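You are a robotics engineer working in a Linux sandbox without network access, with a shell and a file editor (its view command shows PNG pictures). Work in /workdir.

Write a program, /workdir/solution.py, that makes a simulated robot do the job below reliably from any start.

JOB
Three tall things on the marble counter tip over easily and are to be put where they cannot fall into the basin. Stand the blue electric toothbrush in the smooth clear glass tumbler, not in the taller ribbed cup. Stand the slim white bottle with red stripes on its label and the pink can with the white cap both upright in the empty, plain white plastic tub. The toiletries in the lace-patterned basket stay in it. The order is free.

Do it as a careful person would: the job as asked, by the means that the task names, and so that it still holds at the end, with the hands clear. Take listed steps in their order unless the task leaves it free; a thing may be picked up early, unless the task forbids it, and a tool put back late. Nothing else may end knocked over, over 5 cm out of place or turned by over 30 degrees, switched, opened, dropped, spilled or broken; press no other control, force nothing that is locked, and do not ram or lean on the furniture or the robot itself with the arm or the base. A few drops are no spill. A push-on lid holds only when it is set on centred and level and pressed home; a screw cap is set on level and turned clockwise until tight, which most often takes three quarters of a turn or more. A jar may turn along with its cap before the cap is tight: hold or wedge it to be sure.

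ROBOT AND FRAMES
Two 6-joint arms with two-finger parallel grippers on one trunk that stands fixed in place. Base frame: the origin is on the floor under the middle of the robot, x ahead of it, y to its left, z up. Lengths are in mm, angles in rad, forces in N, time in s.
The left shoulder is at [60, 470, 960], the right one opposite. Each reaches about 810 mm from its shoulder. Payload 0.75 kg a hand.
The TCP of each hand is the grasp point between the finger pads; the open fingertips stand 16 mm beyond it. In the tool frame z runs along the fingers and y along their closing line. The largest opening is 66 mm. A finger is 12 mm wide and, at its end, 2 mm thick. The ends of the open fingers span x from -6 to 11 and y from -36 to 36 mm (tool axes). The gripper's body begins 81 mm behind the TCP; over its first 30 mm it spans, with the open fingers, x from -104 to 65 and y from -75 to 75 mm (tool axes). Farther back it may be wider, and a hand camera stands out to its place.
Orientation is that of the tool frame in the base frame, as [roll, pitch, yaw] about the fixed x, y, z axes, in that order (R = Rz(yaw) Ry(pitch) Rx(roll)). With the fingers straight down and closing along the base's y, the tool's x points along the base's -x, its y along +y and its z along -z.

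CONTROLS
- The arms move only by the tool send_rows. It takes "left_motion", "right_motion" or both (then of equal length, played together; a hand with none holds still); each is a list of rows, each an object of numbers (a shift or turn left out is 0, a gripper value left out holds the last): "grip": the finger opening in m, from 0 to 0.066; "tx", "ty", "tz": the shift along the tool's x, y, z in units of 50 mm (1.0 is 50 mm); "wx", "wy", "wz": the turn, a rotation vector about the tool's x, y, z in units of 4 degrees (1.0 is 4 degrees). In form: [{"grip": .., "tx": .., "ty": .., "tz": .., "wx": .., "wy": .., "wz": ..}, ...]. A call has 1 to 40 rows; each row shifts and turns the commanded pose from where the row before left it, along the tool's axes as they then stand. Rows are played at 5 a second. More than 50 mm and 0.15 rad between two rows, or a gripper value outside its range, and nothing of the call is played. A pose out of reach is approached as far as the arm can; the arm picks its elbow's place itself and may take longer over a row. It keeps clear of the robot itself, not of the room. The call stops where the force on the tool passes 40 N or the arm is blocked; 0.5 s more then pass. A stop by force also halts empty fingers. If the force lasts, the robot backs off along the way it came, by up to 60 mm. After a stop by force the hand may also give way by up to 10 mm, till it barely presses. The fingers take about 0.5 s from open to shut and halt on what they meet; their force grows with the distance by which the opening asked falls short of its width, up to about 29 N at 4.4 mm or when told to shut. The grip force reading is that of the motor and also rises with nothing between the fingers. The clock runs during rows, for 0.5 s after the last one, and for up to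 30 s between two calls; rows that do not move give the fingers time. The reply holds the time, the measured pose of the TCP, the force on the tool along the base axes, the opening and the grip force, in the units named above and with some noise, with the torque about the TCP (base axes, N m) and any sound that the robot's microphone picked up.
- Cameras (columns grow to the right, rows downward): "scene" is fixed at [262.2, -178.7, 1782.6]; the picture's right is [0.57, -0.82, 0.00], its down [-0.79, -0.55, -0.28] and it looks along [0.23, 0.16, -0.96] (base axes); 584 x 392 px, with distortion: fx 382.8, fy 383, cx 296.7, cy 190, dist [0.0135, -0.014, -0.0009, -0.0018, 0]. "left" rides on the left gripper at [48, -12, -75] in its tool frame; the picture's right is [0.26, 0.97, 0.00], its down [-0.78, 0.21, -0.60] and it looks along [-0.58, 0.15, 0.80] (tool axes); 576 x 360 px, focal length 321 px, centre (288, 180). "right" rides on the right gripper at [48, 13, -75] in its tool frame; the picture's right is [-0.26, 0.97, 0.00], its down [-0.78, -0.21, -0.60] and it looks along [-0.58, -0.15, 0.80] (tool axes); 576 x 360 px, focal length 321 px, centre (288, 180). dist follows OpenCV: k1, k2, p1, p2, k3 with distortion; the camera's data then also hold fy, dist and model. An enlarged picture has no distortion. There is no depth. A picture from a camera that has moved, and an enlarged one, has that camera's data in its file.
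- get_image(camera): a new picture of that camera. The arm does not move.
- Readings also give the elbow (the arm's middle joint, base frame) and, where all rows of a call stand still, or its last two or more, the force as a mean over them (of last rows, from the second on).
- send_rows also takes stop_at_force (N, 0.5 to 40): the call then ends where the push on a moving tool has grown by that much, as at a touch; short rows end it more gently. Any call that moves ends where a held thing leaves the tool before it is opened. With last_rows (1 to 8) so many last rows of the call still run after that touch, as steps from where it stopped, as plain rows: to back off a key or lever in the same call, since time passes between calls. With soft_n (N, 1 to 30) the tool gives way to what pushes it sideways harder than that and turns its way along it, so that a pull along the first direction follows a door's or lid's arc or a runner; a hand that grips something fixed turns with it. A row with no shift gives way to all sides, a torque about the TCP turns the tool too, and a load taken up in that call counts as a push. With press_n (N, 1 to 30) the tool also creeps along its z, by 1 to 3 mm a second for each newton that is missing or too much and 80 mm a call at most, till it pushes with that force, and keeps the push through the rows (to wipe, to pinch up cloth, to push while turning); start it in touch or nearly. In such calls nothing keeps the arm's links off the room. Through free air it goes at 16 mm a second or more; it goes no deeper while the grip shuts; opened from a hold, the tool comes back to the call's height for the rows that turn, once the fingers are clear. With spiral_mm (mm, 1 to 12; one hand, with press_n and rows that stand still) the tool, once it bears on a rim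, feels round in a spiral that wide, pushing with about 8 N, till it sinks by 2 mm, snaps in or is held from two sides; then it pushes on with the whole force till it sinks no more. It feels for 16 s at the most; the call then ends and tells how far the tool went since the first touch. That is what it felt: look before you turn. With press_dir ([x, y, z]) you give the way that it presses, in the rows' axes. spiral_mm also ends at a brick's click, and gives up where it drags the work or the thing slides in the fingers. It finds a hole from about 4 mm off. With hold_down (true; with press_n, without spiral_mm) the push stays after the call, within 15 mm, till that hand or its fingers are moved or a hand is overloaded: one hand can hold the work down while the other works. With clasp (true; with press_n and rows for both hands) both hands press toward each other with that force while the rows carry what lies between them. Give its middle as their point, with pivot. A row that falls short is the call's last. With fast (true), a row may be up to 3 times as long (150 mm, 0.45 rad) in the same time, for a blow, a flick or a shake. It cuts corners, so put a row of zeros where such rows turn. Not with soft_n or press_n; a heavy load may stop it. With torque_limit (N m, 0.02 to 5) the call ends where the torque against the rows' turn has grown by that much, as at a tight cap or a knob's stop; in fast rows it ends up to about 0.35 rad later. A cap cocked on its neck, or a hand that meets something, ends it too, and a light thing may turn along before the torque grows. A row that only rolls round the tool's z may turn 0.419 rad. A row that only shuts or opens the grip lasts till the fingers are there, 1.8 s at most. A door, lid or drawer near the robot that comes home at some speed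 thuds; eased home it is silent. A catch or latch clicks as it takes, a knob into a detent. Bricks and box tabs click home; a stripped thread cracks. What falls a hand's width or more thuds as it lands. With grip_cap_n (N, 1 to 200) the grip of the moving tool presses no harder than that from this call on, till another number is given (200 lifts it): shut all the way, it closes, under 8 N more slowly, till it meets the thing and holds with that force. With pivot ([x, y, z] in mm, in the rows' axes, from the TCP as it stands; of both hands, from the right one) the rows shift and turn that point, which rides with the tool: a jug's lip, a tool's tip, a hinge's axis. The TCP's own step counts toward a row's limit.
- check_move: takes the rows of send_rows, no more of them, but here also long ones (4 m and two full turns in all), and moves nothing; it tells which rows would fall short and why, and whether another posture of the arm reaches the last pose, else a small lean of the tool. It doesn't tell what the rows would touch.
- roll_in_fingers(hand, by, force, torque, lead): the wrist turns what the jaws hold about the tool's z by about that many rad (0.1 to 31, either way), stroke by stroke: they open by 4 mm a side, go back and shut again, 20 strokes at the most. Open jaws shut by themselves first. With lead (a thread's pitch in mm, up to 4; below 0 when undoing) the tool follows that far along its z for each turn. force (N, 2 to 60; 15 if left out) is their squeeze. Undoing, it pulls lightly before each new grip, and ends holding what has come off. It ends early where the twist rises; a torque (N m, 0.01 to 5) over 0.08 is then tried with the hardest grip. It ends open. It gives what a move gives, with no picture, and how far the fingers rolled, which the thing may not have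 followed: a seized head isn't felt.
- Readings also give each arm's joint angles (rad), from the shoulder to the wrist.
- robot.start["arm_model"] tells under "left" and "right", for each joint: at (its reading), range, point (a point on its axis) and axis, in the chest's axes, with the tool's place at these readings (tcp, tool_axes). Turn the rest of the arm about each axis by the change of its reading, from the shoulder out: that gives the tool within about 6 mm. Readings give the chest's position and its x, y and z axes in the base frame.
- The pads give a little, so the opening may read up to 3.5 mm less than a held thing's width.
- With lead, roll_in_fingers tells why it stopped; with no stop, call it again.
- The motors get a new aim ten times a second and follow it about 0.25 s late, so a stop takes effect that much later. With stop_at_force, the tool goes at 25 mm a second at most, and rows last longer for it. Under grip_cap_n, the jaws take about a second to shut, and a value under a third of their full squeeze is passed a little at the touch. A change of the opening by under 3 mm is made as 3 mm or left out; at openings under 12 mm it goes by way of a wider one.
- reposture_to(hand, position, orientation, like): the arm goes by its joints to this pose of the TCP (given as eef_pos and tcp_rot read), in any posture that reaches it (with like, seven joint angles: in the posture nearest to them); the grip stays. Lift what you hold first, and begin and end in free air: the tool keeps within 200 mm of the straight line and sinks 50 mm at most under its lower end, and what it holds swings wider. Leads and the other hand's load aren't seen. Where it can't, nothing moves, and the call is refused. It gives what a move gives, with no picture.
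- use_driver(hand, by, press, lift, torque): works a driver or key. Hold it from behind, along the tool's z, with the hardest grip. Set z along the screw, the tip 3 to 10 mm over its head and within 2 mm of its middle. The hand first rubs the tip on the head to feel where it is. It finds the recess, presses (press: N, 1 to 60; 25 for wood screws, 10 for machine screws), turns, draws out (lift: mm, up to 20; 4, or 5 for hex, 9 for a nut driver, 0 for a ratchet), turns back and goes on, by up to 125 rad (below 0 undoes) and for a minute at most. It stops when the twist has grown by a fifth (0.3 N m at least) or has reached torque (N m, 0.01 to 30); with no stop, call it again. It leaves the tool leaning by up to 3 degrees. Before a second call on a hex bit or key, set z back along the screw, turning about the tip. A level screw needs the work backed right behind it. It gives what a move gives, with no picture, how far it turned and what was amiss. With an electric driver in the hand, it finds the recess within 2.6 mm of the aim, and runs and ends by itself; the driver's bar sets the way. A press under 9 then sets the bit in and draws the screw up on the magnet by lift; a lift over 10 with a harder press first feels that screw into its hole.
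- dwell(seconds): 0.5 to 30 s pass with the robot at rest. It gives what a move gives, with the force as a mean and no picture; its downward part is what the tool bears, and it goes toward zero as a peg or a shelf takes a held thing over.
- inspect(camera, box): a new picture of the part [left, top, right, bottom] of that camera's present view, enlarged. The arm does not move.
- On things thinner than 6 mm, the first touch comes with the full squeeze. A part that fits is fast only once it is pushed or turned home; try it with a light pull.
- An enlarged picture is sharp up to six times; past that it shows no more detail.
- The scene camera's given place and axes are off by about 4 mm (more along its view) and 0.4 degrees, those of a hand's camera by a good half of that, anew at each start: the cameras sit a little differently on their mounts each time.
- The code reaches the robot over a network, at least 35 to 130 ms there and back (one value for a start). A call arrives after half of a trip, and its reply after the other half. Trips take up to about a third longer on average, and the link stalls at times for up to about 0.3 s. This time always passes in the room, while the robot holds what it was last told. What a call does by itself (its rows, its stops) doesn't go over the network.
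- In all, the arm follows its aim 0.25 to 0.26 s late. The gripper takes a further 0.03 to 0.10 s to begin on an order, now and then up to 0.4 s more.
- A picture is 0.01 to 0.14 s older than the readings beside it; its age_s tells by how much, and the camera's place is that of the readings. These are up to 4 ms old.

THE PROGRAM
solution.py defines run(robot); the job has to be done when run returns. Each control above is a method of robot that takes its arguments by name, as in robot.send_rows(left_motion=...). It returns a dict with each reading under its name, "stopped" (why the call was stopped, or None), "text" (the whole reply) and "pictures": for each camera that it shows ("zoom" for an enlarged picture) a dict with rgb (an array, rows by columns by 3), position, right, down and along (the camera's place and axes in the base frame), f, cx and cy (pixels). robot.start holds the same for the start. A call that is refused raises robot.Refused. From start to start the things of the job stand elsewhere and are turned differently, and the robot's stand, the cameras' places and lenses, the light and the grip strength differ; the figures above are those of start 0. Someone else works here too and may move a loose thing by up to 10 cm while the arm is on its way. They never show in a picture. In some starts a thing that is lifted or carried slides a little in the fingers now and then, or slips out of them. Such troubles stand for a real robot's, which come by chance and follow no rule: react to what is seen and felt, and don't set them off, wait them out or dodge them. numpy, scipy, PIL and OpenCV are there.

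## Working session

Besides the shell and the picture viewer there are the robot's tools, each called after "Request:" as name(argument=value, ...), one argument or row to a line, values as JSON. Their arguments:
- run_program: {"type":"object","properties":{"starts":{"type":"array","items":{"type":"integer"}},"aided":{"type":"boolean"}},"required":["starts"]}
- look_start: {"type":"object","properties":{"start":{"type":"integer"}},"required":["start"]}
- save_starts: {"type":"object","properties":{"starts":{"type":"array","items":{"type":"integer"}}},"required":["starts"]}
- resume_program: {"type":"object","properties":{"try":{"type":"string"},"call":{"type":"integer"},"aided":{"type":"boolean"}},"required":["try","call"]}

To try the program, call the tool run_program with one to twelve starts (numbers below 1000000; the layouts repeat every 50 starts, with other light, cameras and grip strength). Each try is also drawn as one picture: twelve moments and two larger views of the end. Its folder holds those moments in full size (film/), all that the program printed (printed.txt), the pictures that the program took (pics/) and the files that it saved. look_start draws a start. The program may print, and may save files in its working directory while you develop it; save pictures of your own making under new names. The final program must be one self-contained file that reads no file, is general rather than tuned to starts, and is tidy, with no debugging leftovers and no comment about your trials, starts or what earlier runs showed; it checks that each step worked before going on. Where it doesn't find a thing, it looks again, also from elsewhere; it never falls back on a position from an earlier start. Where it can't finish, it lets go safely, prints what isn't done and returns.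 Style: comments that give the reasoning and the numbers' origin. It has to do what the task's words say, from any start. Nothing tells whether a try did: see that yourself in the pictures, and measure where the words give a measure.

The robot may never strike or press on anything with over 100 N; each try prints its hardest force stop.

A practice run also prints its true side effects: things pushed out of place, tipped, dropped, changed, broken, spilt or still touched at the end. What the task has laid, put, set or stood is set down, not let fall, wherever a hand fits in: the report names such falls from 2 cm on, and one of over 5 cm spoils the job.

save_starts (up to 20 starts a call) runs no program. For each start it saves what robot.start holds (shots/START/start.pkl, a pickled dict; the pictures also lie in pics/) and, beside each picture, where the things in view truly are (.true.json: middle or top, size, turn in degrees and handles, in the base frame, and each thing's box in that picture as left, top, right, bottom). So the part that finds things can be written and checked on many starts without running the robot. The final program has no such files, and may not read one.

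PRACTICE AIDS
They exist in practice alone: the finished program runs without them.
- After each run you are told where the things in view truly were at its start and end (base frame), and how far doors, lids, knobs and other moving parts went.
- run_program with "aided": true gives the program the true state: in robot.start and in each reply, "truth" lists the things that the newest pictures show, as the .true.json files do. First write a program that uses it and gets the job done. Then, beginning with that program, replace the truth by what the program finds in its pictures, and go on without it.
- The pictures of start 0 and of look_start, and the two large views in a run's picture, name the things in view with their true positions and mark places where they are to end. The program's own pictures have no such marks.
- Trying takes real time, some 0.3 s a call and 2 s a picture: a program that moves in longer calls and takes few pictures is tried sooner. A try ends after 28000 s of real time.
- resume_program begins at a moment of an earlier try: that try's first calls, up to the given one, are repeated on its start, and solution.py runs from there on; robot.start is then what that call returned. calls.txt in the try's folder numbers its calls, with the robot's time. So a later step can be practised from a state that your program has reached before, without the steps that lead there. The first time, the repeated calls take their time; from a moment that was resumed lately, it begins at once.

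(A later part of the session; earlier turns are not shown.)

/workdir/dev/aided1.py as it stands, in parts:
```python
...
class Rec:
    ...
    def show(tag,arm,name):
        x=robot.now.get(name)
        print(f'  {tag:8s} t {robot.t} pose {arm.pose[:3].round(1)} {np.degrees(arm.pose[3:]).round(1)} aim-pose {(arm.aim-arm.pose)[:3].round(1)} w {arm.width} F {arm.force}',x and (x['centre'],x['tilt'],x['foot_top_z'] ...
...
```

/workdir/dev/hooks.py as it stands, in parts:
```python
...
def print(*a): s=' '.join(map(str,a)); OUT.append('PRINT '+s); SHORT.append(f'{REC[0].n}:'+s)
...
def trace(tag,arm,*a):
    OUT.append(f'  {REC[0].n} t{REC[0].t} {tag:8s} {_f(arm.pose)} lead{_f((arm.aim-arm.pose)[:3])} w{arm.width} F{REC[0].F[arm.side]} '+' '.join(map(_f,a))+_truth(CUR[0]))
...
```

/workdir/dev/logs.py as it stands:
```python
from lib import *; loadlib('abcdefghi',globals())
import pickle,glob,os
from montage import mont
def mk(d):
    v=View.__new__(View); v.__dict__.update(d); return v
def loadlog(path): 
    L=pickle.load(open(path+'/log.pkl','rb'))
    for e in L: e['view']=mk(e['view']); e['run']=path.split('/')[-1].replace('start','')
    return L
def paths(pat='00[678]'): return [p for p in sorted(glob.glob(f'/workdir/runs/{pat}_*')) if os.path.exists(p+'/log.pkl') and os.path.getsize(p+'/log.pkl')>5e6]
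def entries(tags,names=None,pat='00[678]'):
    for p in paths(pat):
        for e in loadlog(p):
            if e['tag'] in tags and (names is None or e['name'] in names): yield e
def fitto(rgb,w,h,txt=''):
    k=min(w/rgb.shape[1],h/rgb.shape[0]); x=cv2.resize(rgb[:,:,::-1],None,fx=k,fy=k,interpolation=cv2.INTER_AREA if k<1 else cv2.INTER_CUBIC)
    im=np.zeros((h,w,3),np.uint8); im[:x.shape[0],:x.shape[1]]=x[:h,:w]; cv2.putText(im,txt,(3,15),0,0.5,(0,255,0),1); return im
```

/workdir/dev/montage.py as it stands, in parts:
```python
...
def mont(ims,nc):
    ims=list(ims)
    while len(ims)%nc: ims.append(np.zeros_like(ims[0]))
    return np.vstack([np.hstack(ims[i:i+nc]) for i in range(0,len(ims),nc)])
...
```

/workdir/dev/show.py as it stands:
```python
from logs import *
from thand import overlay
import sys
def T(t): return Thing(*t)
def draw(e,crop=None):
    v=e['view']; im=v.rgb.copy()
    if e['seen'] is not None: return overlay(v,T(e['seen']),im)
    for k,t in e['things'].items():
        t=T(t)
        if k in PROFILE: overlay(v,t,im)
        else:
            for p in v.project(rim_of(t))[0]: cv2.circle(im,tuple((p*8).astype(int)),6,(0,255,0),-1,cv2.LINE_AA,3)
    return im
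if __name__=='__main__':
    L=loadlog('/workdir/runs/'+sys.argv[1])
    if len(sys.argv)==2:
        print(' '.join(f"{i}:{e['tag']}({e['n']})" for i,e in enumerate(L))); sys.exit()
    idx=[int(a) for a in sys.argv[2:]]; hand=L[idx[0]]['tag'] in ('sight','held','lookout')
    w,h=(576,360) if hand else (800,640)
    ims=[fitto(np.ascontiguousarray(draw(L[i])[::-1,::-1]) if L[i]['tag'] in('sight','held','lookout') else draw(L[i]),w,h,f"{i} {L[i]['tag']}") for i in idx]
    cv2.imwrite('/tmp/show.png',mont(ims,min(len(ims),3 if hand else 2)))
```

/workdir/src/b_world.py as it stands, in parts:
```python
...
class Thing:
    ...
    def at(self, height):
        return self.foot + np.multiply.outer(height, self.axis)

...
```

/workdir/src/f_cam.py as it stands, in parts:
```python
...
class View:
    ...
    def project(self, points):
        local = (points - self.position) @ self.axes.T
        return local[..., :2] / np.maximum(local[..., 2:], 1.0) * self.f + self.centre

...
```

View /tmp/show.png

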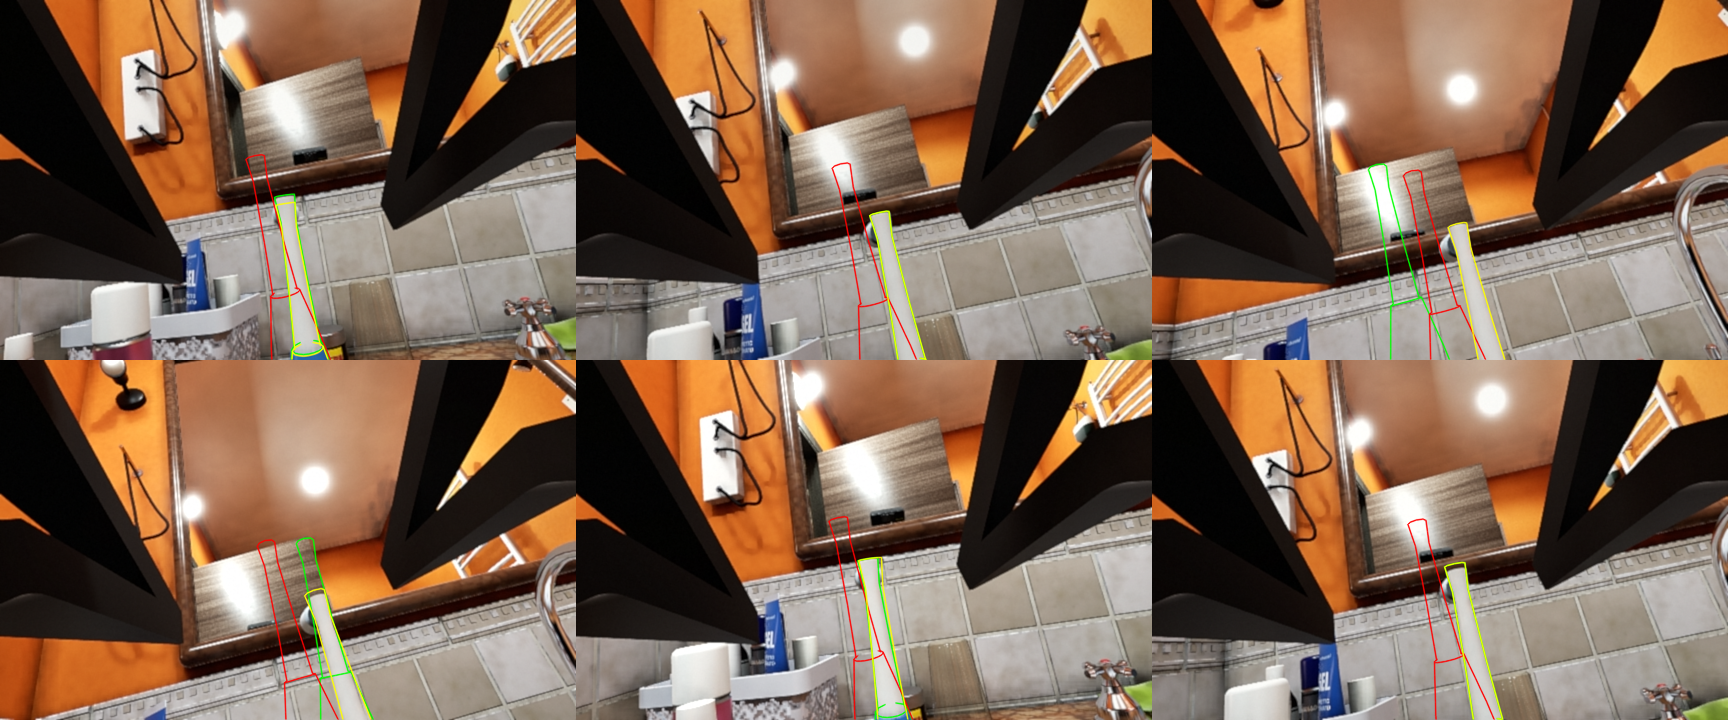

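```bash
cd /workdir/dev; sed 's/  */ /g' ../runs/011_start29/trace.txt | awk '/JOB brush/{c++} c==1' | grep -v -E "^(can|bottle|tub|brush)" | cut -c1-200 | head -48;  python - <<'E'
from show import *
L=[e for e in loadlog('/workdir/runs/011_start29') if e['name']=='brush']
H=[e for e in L if e['tag'] in('sight','held')][3:8]; S=[e for e in L if e['tag']=='hover_scene']
ims=[np.ascontiguousarray(draw(e)[::-1,::-1,::-1]) for e in H]+[fitto(draw(e),576,360) for e in S[:2]]+[fitto(draw(e),576,360) for e in L if e['tag']=='survey'][:1]
cv2.imwrite('/tmp/show.png',mont(ims,3))
E
```

```text
JOB brush right 0.01 [ 427.5 -189.8 1055. ] [67.5 30. ] [ 550.8 -191.1 1067. ] 60.00 T[426.0, -191.0, 1002.0] tilt 0 z[895.0, 1110.0]
way 47.11 [216.2 47.1] T[426.0, -191.0, 1002.0] tilt 0 z[895.0, 1110.0]
glass 0.80 glass@[ 550.9 -191.2 895. ] ax[0. 0.] False T[550.0, -193.0, 941.0] tilt 0 z[895.0, 987.0]
sight 0.33 brush@[ 427.7 -197.8 894.5] ax[-1.8 1.4] [-4.9 -4. -0.6] T[426.0, -191.0, 1002.0] tilt 0 z[895.0, 1110.0]
 103 t154.1 approach [ 399.4 -256.7 1077.5 67.8 30.1 -0.3] lead[ 0.3 -0. -3.1] w66.0 F[1.3, 0.5, 7.6] [ 24.3 65.7 -23.1 -0.3 -0.1 -2.3] T[426.0, -191.0, 1002.0] tilt 0 z[895.0, 1110.0]
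sight 0.40 brush@[ 428.3 -198. 894.3] ax[-1.8 2. ] [ 0.8 1.3 -0.3] T[426.0, -191.0, 1002.0] tilt 0 z[895.0, 1110.0]
 105 t162.2 approach [ 405.5 -231.3 1062.4 67.6 30.2 -2. ] lead[ 3. 2.8 -0.2] w66.0 F[-11.2, -5.7, -2.7] [19. 41.6 -8.3 -0.1 -0.2 -0.7] T[426.0, -191.0, 1002.0] tilt 0 z[895.0, 1110.0]
sight 0.41 brush@[ 429.3 -199.6 894. ] ax[-1.1 3.7] [ 2.8 3.2 -0.5] T[426.0, -191.0, 1002.0] tilt 0 z[895.0, 1110.0]
 107 t164.4 approach [ 419. -202.5 1058.3 67.6 30.1 -3.1] lead[ 2.6 1.2 -0.3] w66.0 F[-10.5, -6.2, -2.5] [ 8.2 16. -4.6 -0.1 -0.1 0.3] T[426.0, -191.0, 1002.0] tilt 0 z[895.0, 1110.0]
sight 0.46 brush@[ 429.3 -200.8 894. ] ax[-1. 3.8] [ 0.5 -1. -0. ] T[426.0, -191.0, 1002.0] tilt 0 z[895.0, 1110.0]
 109 t166.4 approach [ 426.9 -187.7 1052.9 67.7 30.1 -2.6] lead[2.9 2.4 0.5] w66.0 F[-11.7, -7.4, -2.5] [ 0.8 0.2 0.7 -0.2 -0.1 -0.1] T[426.0, -191.0, 1002.0] tilt 0 z[895.0, 1110.0]
 110 t170.6 shut [ 428.8 -186.1 1055.2 66.8 29.7 -2.9] lead[ 1. 0.8 -1.8] w8.1 F[-3.1, -3.0, -0.2] T[427.0, -192.0, 1003.0] tilt 1 z[895.0, 1110.0]
 111 t172.4 rise [ 431.9 -186.1 1067. 67.4 31.5 -1.5] lead[-2.1 0.8 16.4] w8.1 F[-0.4, 1.0, -10.6] T[429.0, -192.0, 1015.0] tilt 2 z[907.0, 1123.0]
 112 t174.1 rise [ 429.2 -184.8 1085.2 67.2 29.6 -2.7] lead[-2.5 -0.5 16.4] w5.2 F[0.7, 2.6, -9.9] T[427.0, -191.0, 1007.0] tilt 1 z[899.0, 1115.0]
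hold 0.14 brush@[143.3 -0. 69.9] ax[-51.1 0. ] 0.00 [0. 0. 0.] 5.20 T[427.0, -192.0, 1008.0] tilt 1 z[900.0, 1115.0]
way 31.55 [32.8 31.6] T[427.0, -192.0, 1008.0] tilt 1 z[900.0, 1115.0]
 114 t176.8 carried [ 473.3 -204.7 1193.9 64.7 30.3 -2.9] lead[0.8 0.5 2.4] w6.8 F[-15.2, -3.4, -11.9] T[471.0, -221.0, 1097.0] tilt 5 z[988.0, 1206.0]
hold 0.09 brush@[143.3 -0. 69.9] ax[-51.1 0. ] 0.00 [0. 0. 0.] 6.80 T[467.0, -219.0, 1097.0] tilt 4 z[989.0, 1206.0]
glass 0.78 glass@[ 550.9 -191.2 895. ] ax[0. 0.] False T[550.0, -193.0, 941.0] tilt 0 z[895.0, 987.0]
way 31.55 [61.1 31.6] T[468.0, -219.0, 1098.0] tilt 4 z[989.0, 1206.0]
 117 t179.8 carried [ 551.2 -190.6 1173.9 60.1 30.1 -2.6] lead[-0.2 1.4 -5. ] w6.8 F[2.8, -0.2, 6.7] T[528.0, -223.0, 1081.0] tilt 18 z[973.0, 1188.0]
hold 0.11 brush@[143.3 -0. 69.9] ax[-51.1 0. ] 0.00 [0. 0. 0.] 6.80 T[528.0, -223.0, 1080.0] tilt 18 z[973.0, 1188.0]
glass 0.10 glass@[ 275.7 -233.1 895. ] ax[0. 0.] False T[537.0, -211.0, 951.0] tilt 25 z[886.0, 1016.0]
TROUBLE the glass is no longer where it was 0 T[528.0, -223.0, 1080.0] tilt 18 z[973.0, 1188.0]
way 24.93 [36.8 24.9] T[528.0, -223.0, 1080.0] tilt 18 z[973.0, 1188.0]
 120 t183.8 carried [ 429.5 -186. 1093.8 67.4 28.4 -2.9] lead[ -2. -1.9 -15.9] w6.5 F[12.2, 5.4, 16.6] T[415.0, -227.0, 1001.0] tilt 20 z[894.0, 1108.0]
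hold -0.00 brush@[143.3 -0. 69.9] ax[-51.1 0. ] 0.00 [0. 0. 0.] 6.50 T[415.0, -227.0, 1001.0] tilt 20 z[894.0, 1108.0]
 122 t185.6 lower [ 427.3 -184.4 1093.5 66.4 27.5 -3.9] lead[ -1.3 -5.1 -31.6] w6.5 F[13.6, 8.5, 25.3] [-0.2 3.5 40.6 -1.1 -2.6 -1.3] 15.49 T[413.0, -226.0, 1001.0] tilt 20 z[894.0, 1107.0]
 123 t187.0 lower [ 425.2 -188.1 1055.2 67.1 30.5 -3.2] lead[ 0.8 -1.4 -9.3] w4.7 F[0.9, 2.7, 7.3] [-2.3 -0.2 2.3 -0.4 0.4 -0.7] 0.00 T[403.0, -262.0, 985.0] tilt 41 z[893.0, 1077.0]
 124 t188.2 lower [ 425.3 -189.4 1048.3 67.1 31. -4. ] lead[ 0.7 -0.1 -7.4] w4.7 F[2.3, 0.5, 8.8] [-2.2 -1.5 -4.6 -0.4 0.9 -1.4] 0.00 T[404.0, -267.0, 981.0] tilt 44 z[890.0, 1071.0]
 125 t189.4 lower [ 425.7 -190.2 1042.1 67.1 31.2 -4.5] lead[ 0.3 0.7 -6.2] w4.7 F[3.5, 0.1, 7.0] [ -1.8 -2.3 -10.8 -0.4 1.1 -1.9] 0.00 T[406.0, -269.0, 975.0] tilt 44 z[885.0, 1065.0]
 126 t190.7 lower [ 426.9 -190.5 1036.8 66.9 31.3 -4.5] lead[-0.9 1. -5.9] w4.7 F[1.6, -1.1, 5.4] [ -0.6 -2.6 -16.1 -0.6 1.2 -1.9] 0.00 T[407.0, -270.0, 969.0] tilt 44 z[880.0, 1059.0]
 127 t191.9 lower [ 426.8 -191. 1031.7 66.9 31.3 -4.7] lead[-0.8 1.5 -5.8] w4.7 F[2.4, -0.7, 5.9] [ -0.7 -3.1 -21.2 -0.6 1.2 -2.1] 0.00 T[408.0, -270.0, 964.0] tilt 44 z[874.0, 1054.0]
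hold 0.00 brush@[143.3 -0. 69.9] ax[-51.1 0. ] 0.00 [0. 0. 0.] 4.70 T[408.0, -270.0, 964.0] tilt 44 z[874.0, 1054.0]
PRINT the brush does not come to stand at its place
 TXT heard: thud
 129 t195.3 open [ 426.9 -190.8 1031.6 67. 31.2 -5.1] lead[-0.9 1.3 -5.7] w65.5 F[-1.5, 0.1, 0.2] T[588.0, -329.0, 831.0] tilt 38 z[734.0, 929.0]
 130 t198.1 back [ 401.9 -255.9 1048.9 67.5 31.7 -2.1] lead[-4.2 -0.1 5.2] w65.5 F[14.7, 5.4, -0.1] T[588.0, -329.0, 831.0] tilt 38 z[734.0, 929.0]
PRINT the glass is no longer where it was; looking again
way 27.39 [ 27.4 217.9] T[588.0, -329.0, 831.0] tilt 38 z[734.0, 929.0]
glass 0.80 glass@[ 553.1 -188.9 895. ] ax[0. 0.] False
way 132.07 [183.3 137.6] T[588.0, -329.0, 831.0] tilt 38 z[734.0, 929.0]
glass 0.17 glass@[ 485.6 -135.2 895. ] ax[0. 0.] True
way 134.81 [138.3 182.5] T[588.0, -329.0, 831.0] tilt 38 z[734.0, 929.0]
```

View /tmp/show.png

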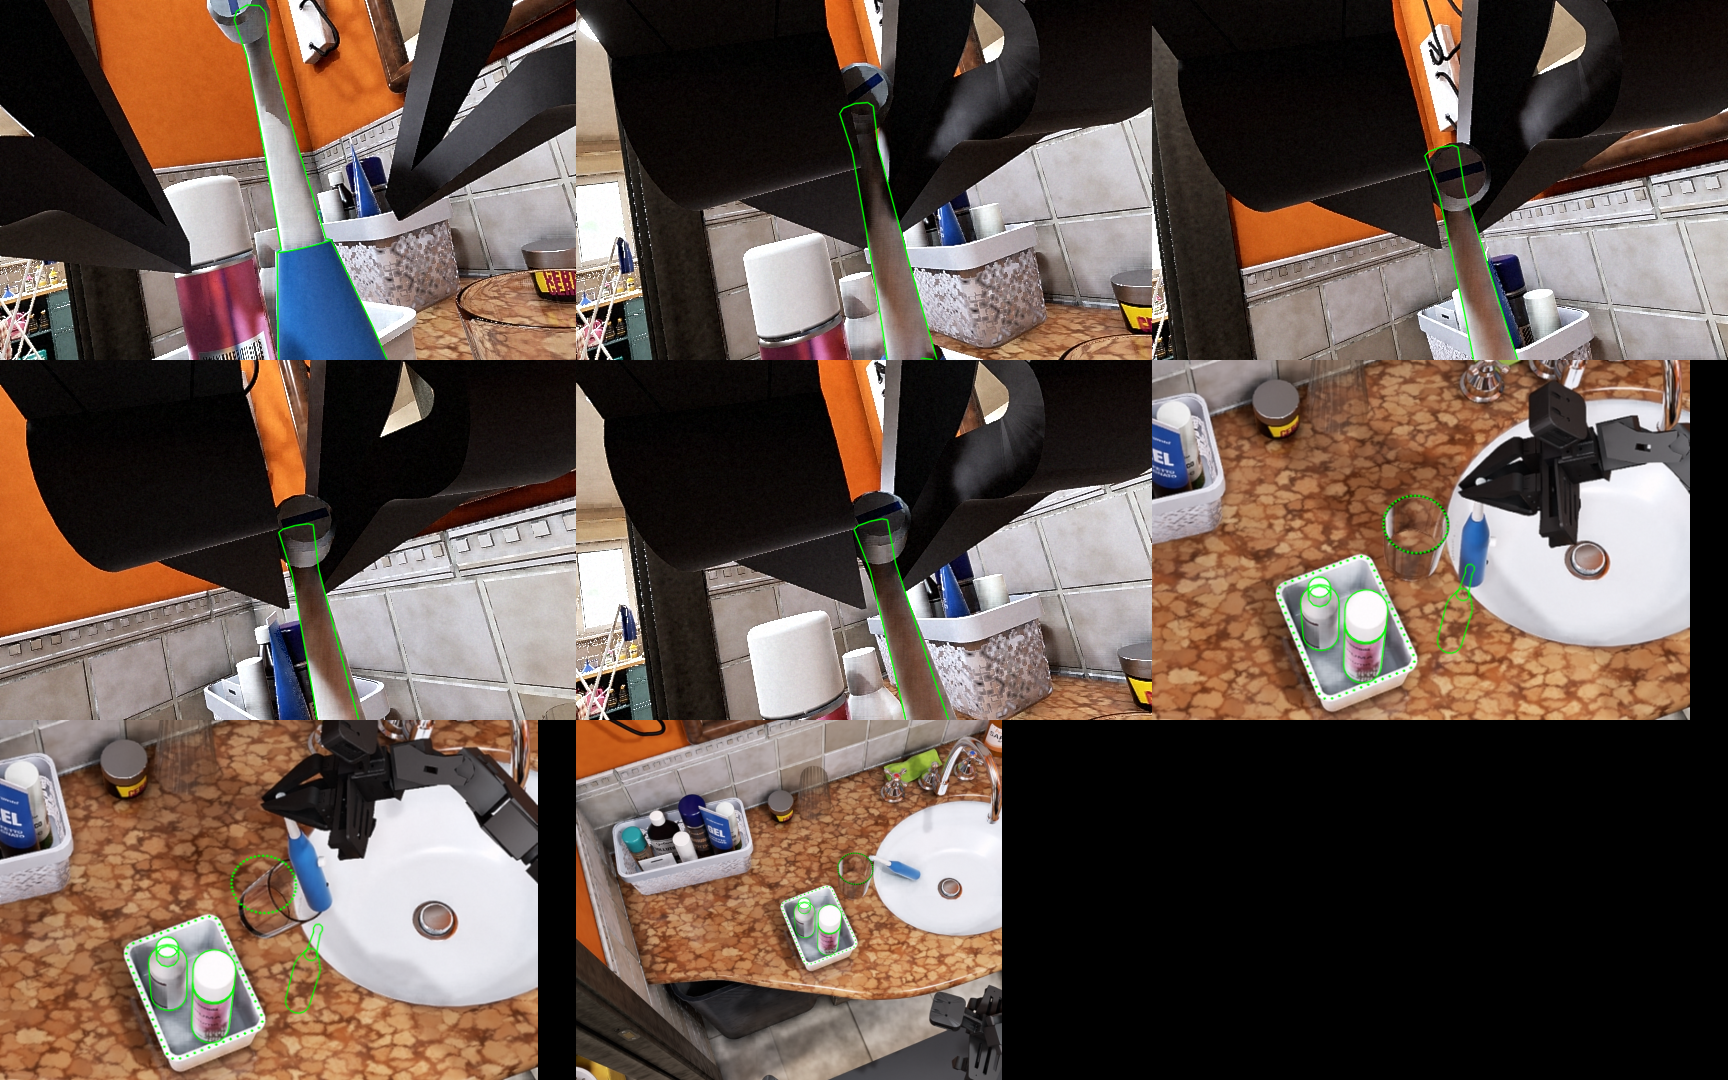

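```bash
cd /workdir/dev; sed 's/  */ /g' ../runs/011_start30/trace.txt | grep -v -E "^(can|bottle|glass|brush|sight)|approach" | awk '/JOB/{c++} c==1' | sed -E 's/lead\[[^]]*\]//; s/F\[[^]]*\]//; s/\.0([],])/\1/g' | cut -c1-170 | head -32; echo; sed 's/  */ /g' ../runs/011_start30/trace.txt | grep -v -E "^(glass|brush|sight)|approach" | awk '/JOB/{c++} c==4||c==5' | sed -E 's/lead\[[^]]*\]//; s/F\[[^]]*\]//; s/\.0([],])/\1/g' | cut -c1-170 | head -52
```

```text
JOB can right 0.34 [ 694.2 -160.5 1035. ] [52.5 24. ] [ 562.2 -141.4 1039. ] 67.50 T[703, -151, 985] tilt 0 z[895, 1075]
way 44.25 [214.5 44.3] T[703, -151, 985] tilt 0 z[895, 1075]
tub 0.31 tub@[576.6 -31.5 895. ] ax[0. 0.] yaw2 True T[537, -148, 934] tilt 0 z[895, 973]
 23 t41.0 shut [ 706. -153. 1042.2 52.8 24. 0.2]  w42.6  T[703, -151, 985] tilt 0 z[895, 1075]
 24 t42.7 rise [ 701.9 -154.8 1042.9 53.4 25.7 1.1]  w42.6  T[699, -153, 985] tilt 1 z[895, 1076]
 25 t44.5 rise [ 698.1 -156.6 1063.3 52.6 25.3 1.1]  w42.6  T[695, -155, 1005] tilt 1 z[915, 1096]
hold 0.35 can@[123.7 0. 64.1] ax[-50.8 -0. ] -0.16 [0. 0. 0.] 42.60 T[695, -155, 1006] tilt 1 z[915, 1096]
way 20.19 [20.2 26.1] T[695, -155, 1006] tilt 1 z[915, 1096]
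 26 t44.5 carried [ 698.7 -157.2 1062.7 52.8 25.2 1.2]  w42.6  T[695, -155, 1006] tilt 1 z[915, 1096]
hold 0.36 can@[123.7 0. 64.1] ax[-50.8 -0. ] -0.21 [0. 0. 0.] 42.60 T[695, -155, 1006] tilt 1 z[916, 1097]
tub 0.33 tub@[ 524. -168.3 895. ] ax[0. 0.] yaw99 True T[537, -148, 934] tilt 0 z[895, 973]
way 19.94 [19.9 26.1] T[695, -155, 1007] tilt 1 z[916, 1097]
 29 t50.7 carried [ 573.9 -137.2 1147.5 66.9 24.7 0.5]  w42.9  T[575, -127, 1043] tilt 6 z[951, 1135]
hold 0.19 can@[157.8 10.7 85. ] ax[-50.3 -3.4] 39.73 [ 0.5 -3.4 -0.8] 42.90 T[575, -127, 1043] tilt 6 z[951, 1135]
tub 0.53 tub@[ 472.1 -129.2 895. ] ax[0. 0.] yaw89 False T[478, -122, 934] tilt 0 z[895, 973]
way -16.21 [-16.2 24.6] T[575, -127, 1044] tilt 6 z[952, 1136]
 31 t50.7 carried [ 574.4 -137.7 1147. 67.1 24.6 0.6]  w42.9  T[575, -127, 1044] tilt 6 z[952, 1136]
hold 0.19 can@[158.1 10.6 85. ] ax[-50.4 -3.4] 39.92 [ 0.5 -3.4 -0.7] 42.90 T[575, -127, 1044] tilt 6 z[952, 1136]
tub 0.54 tub@[ 472. -129.2 895. ] ax[0. 0.] yaw89 False T[478, -122, 934] tilt 0 z[895, 973]
way -15.70 [-15.7 24.6] T[575, -127, 1044] tilt 6 z[952, 1136]
 34 t57.7 carried [ 524.6 -113.4 1181.1 89.3 24.9 0.2]  w42.9  T[524, -107, 1076] tilt 6 z[984, 1168]
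hold 0.25 can@[162.9 0. 84.4] ax[-50.8 -0. ] 43.96 [0. 0. 0.] 42.90 T[524, -107, 1076] tilt 6 z[984, 1168]
tub 0.53 tub@[ 461.3 -130.8 895. ] ax[0. 0.] yaw91 False T[468, -124, 934] tilt 0 z[895, 973]
way 16.66 [16.7 24. ] T[524, -107, 1076] tilt 6 z[984, 1168]
 36 t57.7 carried [ 525.2 -114.1 1180.5 89.4 24.7 0.3]  w42.9  T[524, -107, 1076] tilt 6 z[984, 1168]
hold 0.24 can@[163. 0. 84.5] ax[-50.8 -0. ] 44.07 [0. 0. 0.] 42.90 T[524, -107, 1076] tilt 6 z[984, 1168]
tub 0.53 tub@[ 461.5 -130.8 895. ] ax[0. 0.] yaw91 False T[468, -124, 934] tilt 0 z[895, 973]
way 16.76 [16.8 24. ] T[524, -107, 1076] tilt 6 z[984, 1168]
 39 t62.7 carried [ 502.1 -110.3 1185.4 96.9 24.7 0.4]  w42.9  T[500, -104, 1081] tilt 6 z[988, 1173]
hold 0.26 can@[164.2 0. 85.1] ax[-50.8 -0. ] 45.41 [0. 0. 0.] 42.90 T[500, -104, 1081] tilt 6 z[988, 1173]
tub 0.53 tub@[ 461.2 -130.7 895. ] ax[0. 0.] yaw91 False T[468, -124, 934] tilt 0 z[895, 973]
 42 t65.3 lower [ 505.8 -105.6 1154.7 98.4 24.8 2.2]  w42.9  [ 5.5 1.9 64.8 0.8 0.8 1.8] 0.00 T[500, -101, 1050] tilt 7 z[957, 1143]

JOB bottle right 0.48 [ 531.6 -7. 1022. ] [-7.5 12. ] [ 433.3 -138. 1026. ] 22.50 T[539, 2, 966] tilt 0 z[895, 1037]
way 39.16 [213.1 39.2] T[539, 2, 966] tilt 0 z[895, 1037]
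tub 0.50 tub@[ 462.7 -124.4 895. ] ax[0. 0.] yaw93 False T[469, -117, 934] tilt 0 z[895, 973]
can 0.90 can@[485.3 -97.2 895. ] ax[0. 0.] T[491, -92, 989] tilt 0 z[899, 1079]
bottle 0.54 bottle@[531.6 -6.9 895. ] ax[0. 0.] T[539, 2, 966] tilt 0 z[895, 1037]
 156 t240.4 shut [ 538.3 5.8 1016.5 -7.4 12.1 2.5]  w22.8  T[539, 3, 966] tilt 1 z[895, 1038]
 157 t242.2 rise [ 537.2 4.8 1017.5 -7.6 12.9 0.6]  w22.4  T[538, 1, 966] tilt 1 z[895, 1038]
 158 t244.0 rise [ 535.6 1.3 1040.3 -7.5 12.9 1.4]  w22.4  T[536, -2, 989] tilt 1 z[918, 1060]
hold 0.29 bottle@[120.6 0. 25.5] ax[-56.2 0. ] -2.01 [0. 0. 0.] 22.40 T[536, -2, 989] tilt 1 z[918, 1060]
way 15.46 [15.5 20.7] T[536, -2, 989] tilt 1 z[918, 1060]
 STOP stopped in row 4 (right hand): the held thing left the tool; the commanded pose is now the measured one
TROUBLE the right arm was stopped: stopped in row 4 (right hand): the held thing left the tool; the commanded pose is now the measured one 0 T[544, 0, 966] tilt 0 z[895, 
 161 t248.3 open [ 504.4 7.5 1073. -0.6 12.7 1.9]  w66.1  T[545, 0, 966] tilt 0 z[895, 1037]
 162 t251.1 back [ 432.7 12. 1074.7 -0.8 12.9 0.9]  w66.1  T[545, 0, 966] tilt 0 z[895, 1037]
PRINT the right arm was stopped: stopped in row 4 (right hand): the held thing left the tool; the commanded pose is now the measured one; looking again
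way 52.44 [ 52.4 217.9] T[545, 0, 966] tilt 0 z[895, 1037]
tub 0.51 tub@[ 462.8 -124.2 895. ] ax[0. 0.] yaw93 False T[469, -117, 934] tilt 0 z[895, 973]
can 0.91 can@[484.6 -97.4 895. ] ax[0. 0.] T[491, -92, 989] tilt 0 z[899, 1079]
bottle 0.41 bottle@[537.2 -8.8 895. ] ax[0. 0.] T[545, 0, 966] tilt 0 z[895, 1037]
way 47.54 [157.3 47.5] T[545, 0, 966] tilt 0 z[895, 1037]
tub 0.37 tub@[ 360.8 -110. 895. ] ax[0. 0.] yaw12 True T[469, -117, 934] tilt 0 z[895, 973]
bottle 0.33 bottle@[503.5 10.5 895. ] ax[0. 0.] T[545, 0, 966] tilt 0 z[895, 1037]
can 0.40 can@[465.4 -84.5 899. ] ax[0. 0.] T[491, -92, 989] tilt 0 z[899, 1079]
way 49.99 [ 50. 158.4] T[545, 0, 966] tilt 0 z[895, 1037]
JOB bottle right 0.54 [ 537.2 -8.8 1022. ] [-7.5 6. ] [ 433.3 -138. 1026. ] 22.50 T[545, 0, 966] tilt 0 z[895, 1037]
way 35.87 [216.6 35.9] T[545, 0, 966] tilt 0 z[895, 1037]
tub 0.50 tub@[ 462.7 -124.2 895. ] ax[0. 0.] yaw93 False T[469, -117, 934] tilt 0 z[895, 973]
can 0.91 can@[485.3 -97.4 895. ] ax[0. 0.] T[491, -92, 989] tilt 0 z[899, 1079]
bottle 0.54 bottle@[537.2 -8.8 895. ] ax[0. 0.] T[545, 0, 966] tilt 0 z[895, 1037]
 183 t288.1 shut [ 546.1 2.5 1018. -7. 6.3 0.6]  w20.5  T[545, 0, 966] tilt 0 z[895, 1037]
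 184 t289.9 rise [ 545.5 1.8 1018.6 -7.1 7.2 -1.2]  w20.5  T[543, -2, 967] tilt 2 z[895, 1039]
 185 t291.7 rise [ 543.6 -2.2 1047.4 -7.2 6.4 -0.1]  w19.0  T[542, -6, 968] tilt 2 z[896, 1040]
hold 0.12 bottle@[123.3 0. 7.7] ax[-57.1 -0. ] -2.12 [0. 0. 0.] 19.00 T[542, -6, 968] tilt 2 z[896, 1040]
way 17.77 [17.8 22. ] T[542, -6, 968] tilt 2 z[896, 1040]
 187 t295.4 carried [ 410. -9.6 1143.7 19.2 7. -0.5]  w19.0  T[413, -17, 1064] tilt 2 z[992, 1136]
hold 0.10 bottle@[123.6 0. 7.8] ax[-57.1 -0. ] -1.80 [0. 0. 0.] 19.00 T[412, -17, 1064] tilt 2 z[992, 1136]
tub 0.51 tub@[ 462.4 -124.2 895. ] ax[0. 0.] yaw93 False T[469, -117, 934] tilt 0 z[895, 973]
TROUBLE the tub is no longer where it was 0 T[412, -17, 1064] tilt 2 z[992, 1136]
way 15.07 [56.7 15.1] T[412, -17, 1064] tilt 2 z[992, 1136]
 190 t300.2 carried [ 544.2 0.8 1057.9 -7.1 6.1 1.5]  w19.0  T[544, -1, 978] tilt 1 z[907, 1050]
hold 0.12 bottle@[123.9 0. 7.8] ax[-57.1 -0. ] -1.53 [0. 0. 0.] 19.00 T[544, -1, 979] tilt 1 z[907, 1050]
 192 t301.9 lower [ 545.5 1.2 1045.2 -7.6 6.1 1.3]  w19.0  [-0.4 0.5 30.1 -0.1 -0.2 0.8] 0.00 T[544, -1, 966] tilt 1 z[895, 1037]
 193 t303.3 lower [ 546.3 0.7 1045.2 -7.6 4.8 1.3]  w19.0  [ 0.4 0. 30.1 -0.1 -1.5 0.8] 12.05 T[545, -1, 966] tilt 0 z[895, 1037]
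 194 t304.7 lower [ 546.5 0.5 1044.9 -7.5 3.9 1.3]  w19.0  [ 0.6 -0.2 29.8 -0. -2.4 0.9] 23.79 T[545, -1, 966] tilt 0 z[895, 1037]
 195 t306.1 lower [ 546.7 0.7 1044.5 -7.4 3. 1.5]  w19.0  [ 0.8 0. 29.4 0.1 -3.2 1. ] 35.32 T[545, -1, 966] tilt 0 z[895, 1037]
 196 t307.5 lower [ 546.6 0.5 1044. -7.4 2.1 2.2]  w19.0  [ 0.7 -0.2 28.9 0.2 -4.2 1.8] 46.59 T[545, -1, 966] tilt 0 z[895, 1037]
hold 0.11 bottle@[122.5 0. 7.7] ax[-57.1 -0. ] -2.93 [0. 0. 0.] 19.00 T[544, -2, 966] tilt 0 z[895, 1037]
PRINT the bottle does not come to stand at its place
 199 t311.4 lower [ 546.3 0.5 1044.5 -7.5 5.5 1. ]  w19.0  [-0.1 0.4 30.9 -0.1 -0.5 -0.1] 12.59 T[544, -2, 966] tilt 1 z[895, 1037]
 200 t312.8 lower [ 546.7 0.6 1044.3 -7.5 4.2 1.2]  w19.0  [ 0.3 0.5 30.7 -0.2 -1.8 0.1] 24.75 T[544, -2, 966] tilt 1 z[895, 1037]
 201 t314.2 lower [ 546.8 0.4 1044. -7.4 3.3 1.4]  w19.0  [ 0.4 0.3 30.4 -0. -2.7 0.3] 36.73 T[544, -2, 966] tilt 1 z[895, 1037]
 202 t315.6 lower [ 546.8 0.5 1043.7 -7.3 2.4 1.9]  w19.0  [ 0.4 0.4 30.1 0. -3.6 0.9] 48.59 T[545, -2, 966] tilt 1 z[895, 1037]
```

```bash
cd /workdir/dev; cat > tsink.py <<'E'
import sys,glob,re,numpy as np
A=[]
for p in sorted(glob.glob(f'/workdir/runs/{sys.argv[1]}_*/trace.txt')):
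    seq=[]
    for l in open(p):
        w=l.split()
        if len(w)>2 and w[2]=='lower':
            m=re.search(r'lead\[([^\]]*)\] w\S+ F\[([^\]]*)\] \[([^\]]*)\] (\S+) T.*tilt (\d+) z\[([^,]*),',l)
            if m: seq.append((float(m[1].split()[2]),float(m[2].split(',')[2]),float(m[3].split()[2]),float(m[4]),float(m[6])))
        elif seq:
            z=seq[-1][-1]
            for s in seq: A.append((*s[:4],s[4]-z,p.split('/')[-2],s is seq[-1]))
            seq=[]
air=[a for a in A if a[4]>2]; 
print('air n',len(air),'Fz quantiles',np.quantile([a[1] for a in air],[0,.1,.5,.9,.99,1]))
print('air stalls'); [print(a) for a in sorted([a for a in air if a[3]>0],key=lambda a:-a[3])[:14]]
print('air Fz high'); [print(a) for a in sorted(air,key=lambda a:-a[1])[:6]]
print('final',sorted([(a[1],round(a[3])) for a in A if a[6]]))
E
python tsink.py '01[01]'; python - <<'E'
from show import *
L=loadlog('/workdir/runs/011_start30')
H=[e for e in L if e['tag']=='held' and e['n'] in (30,35,186,188)]+[e for e in L if e['tag']=='held' and 120<e['n']<135][:1]; S=[e for e in L if e['tag']=='survey']
ims=[np.ascontiguousarray(draw(e)[::-1,::-1,::-1]) for e in H]
e=S[2]; c=e['view'].project(T(e['things']['tub']).at(60)).astype(int); ims.append(fitto(draw(e)[max(c[1]-130,0):c[1]+130,max(c[0]-200,0):c[0]+200],576,360)); print(e['view'].position)
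cv2.imwrite('/tmp/show.png',mont(ims,3))
E
```

```text
air n 399 Fz quantiles [-2.4    0.9    4.2    5.8    7.902 25.3  ]
air stalls
(-31.6, 25.3, 40.6, 15.49, 20.0, '011_start29', False)
(-1.3, 5.0, 15.6, 11.34, 16.0, '011_start20', False)
(-0.3, 3.1, 43.2, 11.2, 47.0, '011_start19', False)
(6.9, 2.5, 11.9, 9.23, 3.0, '011_start20', False)
(2.0, 2.8, 7.4, 8.9, 6.0, '010_start0', False)
(2.7, 3.2, 21.9, 8.77, 30.0, '011_start26', False)
(4.2, 2.5, 27.3, 8.76, 20.0, '011_start25', False)
(3.4, 2.9, 22.4, 7.3, 23.0, '011_start30', False)
(18.8, -0.8, 17.5, 7.17, 9.0, '011_start20', False)
(-4.8, -2.4, 17.6, 5.84, 10.0, '011_start25', False)
(4.4, -0.8, 16.5, 5.64, 17.0, '011_start20', False)
(5.6, 2.7, 8.8, 5.3, 7.0, '010_start0', False)
(-5.2, 5.0, 16.5, 5.3, 17.0, '011_start26', False)
(10.8, -0.2, 13.2, 5.27, 4.0, '011_start20', False)
air Fz high
(-31.6, 25.3, 40.6, 15.49, 20.0, '011_start29', False)
(-7.4, 8.8, -4.6, 0.0, 16.0, '011_start29', False)
(15.3, 8.3, 77.8, 0.0, 81.0, '010_start3', False)
(5.1, 8.0, 80.9, 0.0, 84.0, '010_start3', False)
(18.0, 7.9, 64.8, 0.0, 58.0, '011_start30', False)
(-4.7, 7.6, 97.0, 0.0, 95.0, '011_start29', False)
final [(3.7, 14), (5.1, 15), (5.9, 0), (7.3, 14), (8.0, 15), (9.0, 15), (9.1, 13), (9.5, 14), (9.9, 14), (10.1, 19), (10.2, 14), (10.3, 14), (10.7, 15), (10.8, 15), (11.0, 15), (11.0, 15), (11.2, 14), (11.2, 15), (11.4, 15), (11.6, 14), (11.7, 20), (11.8, 14), (12.0, 14), (12.2, 15), (12.2, 19), (12.4, 15), (12.4, 19), (12.5, 15), (12.9, 20), (13.2, 13), (13.2, 14), (13.2, 14), (13.2, 24), (13.3, 30), (14.0, 14), (14.0, 14), (14.0, 15), (14.1, 15), (14.1, 15), (14.4, 15), (14.5, 14), (14.8, 18), (14.9, 15), (15.5, 14), (15.7, 15), (15.8, 14), (15.8, 15), (16.1, 15), (16.3, 15), (16.8, 15), (16.9, 29), (17.5, 15), (18.5, 44),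 (18.8, 20), (18.9, 44), (21.9, 34), (22.5, 49), (23.6, 47)]Traceback (most recent call last):
  File "<stdin>", line 5, in <module>
KeyError: 'tub'
```

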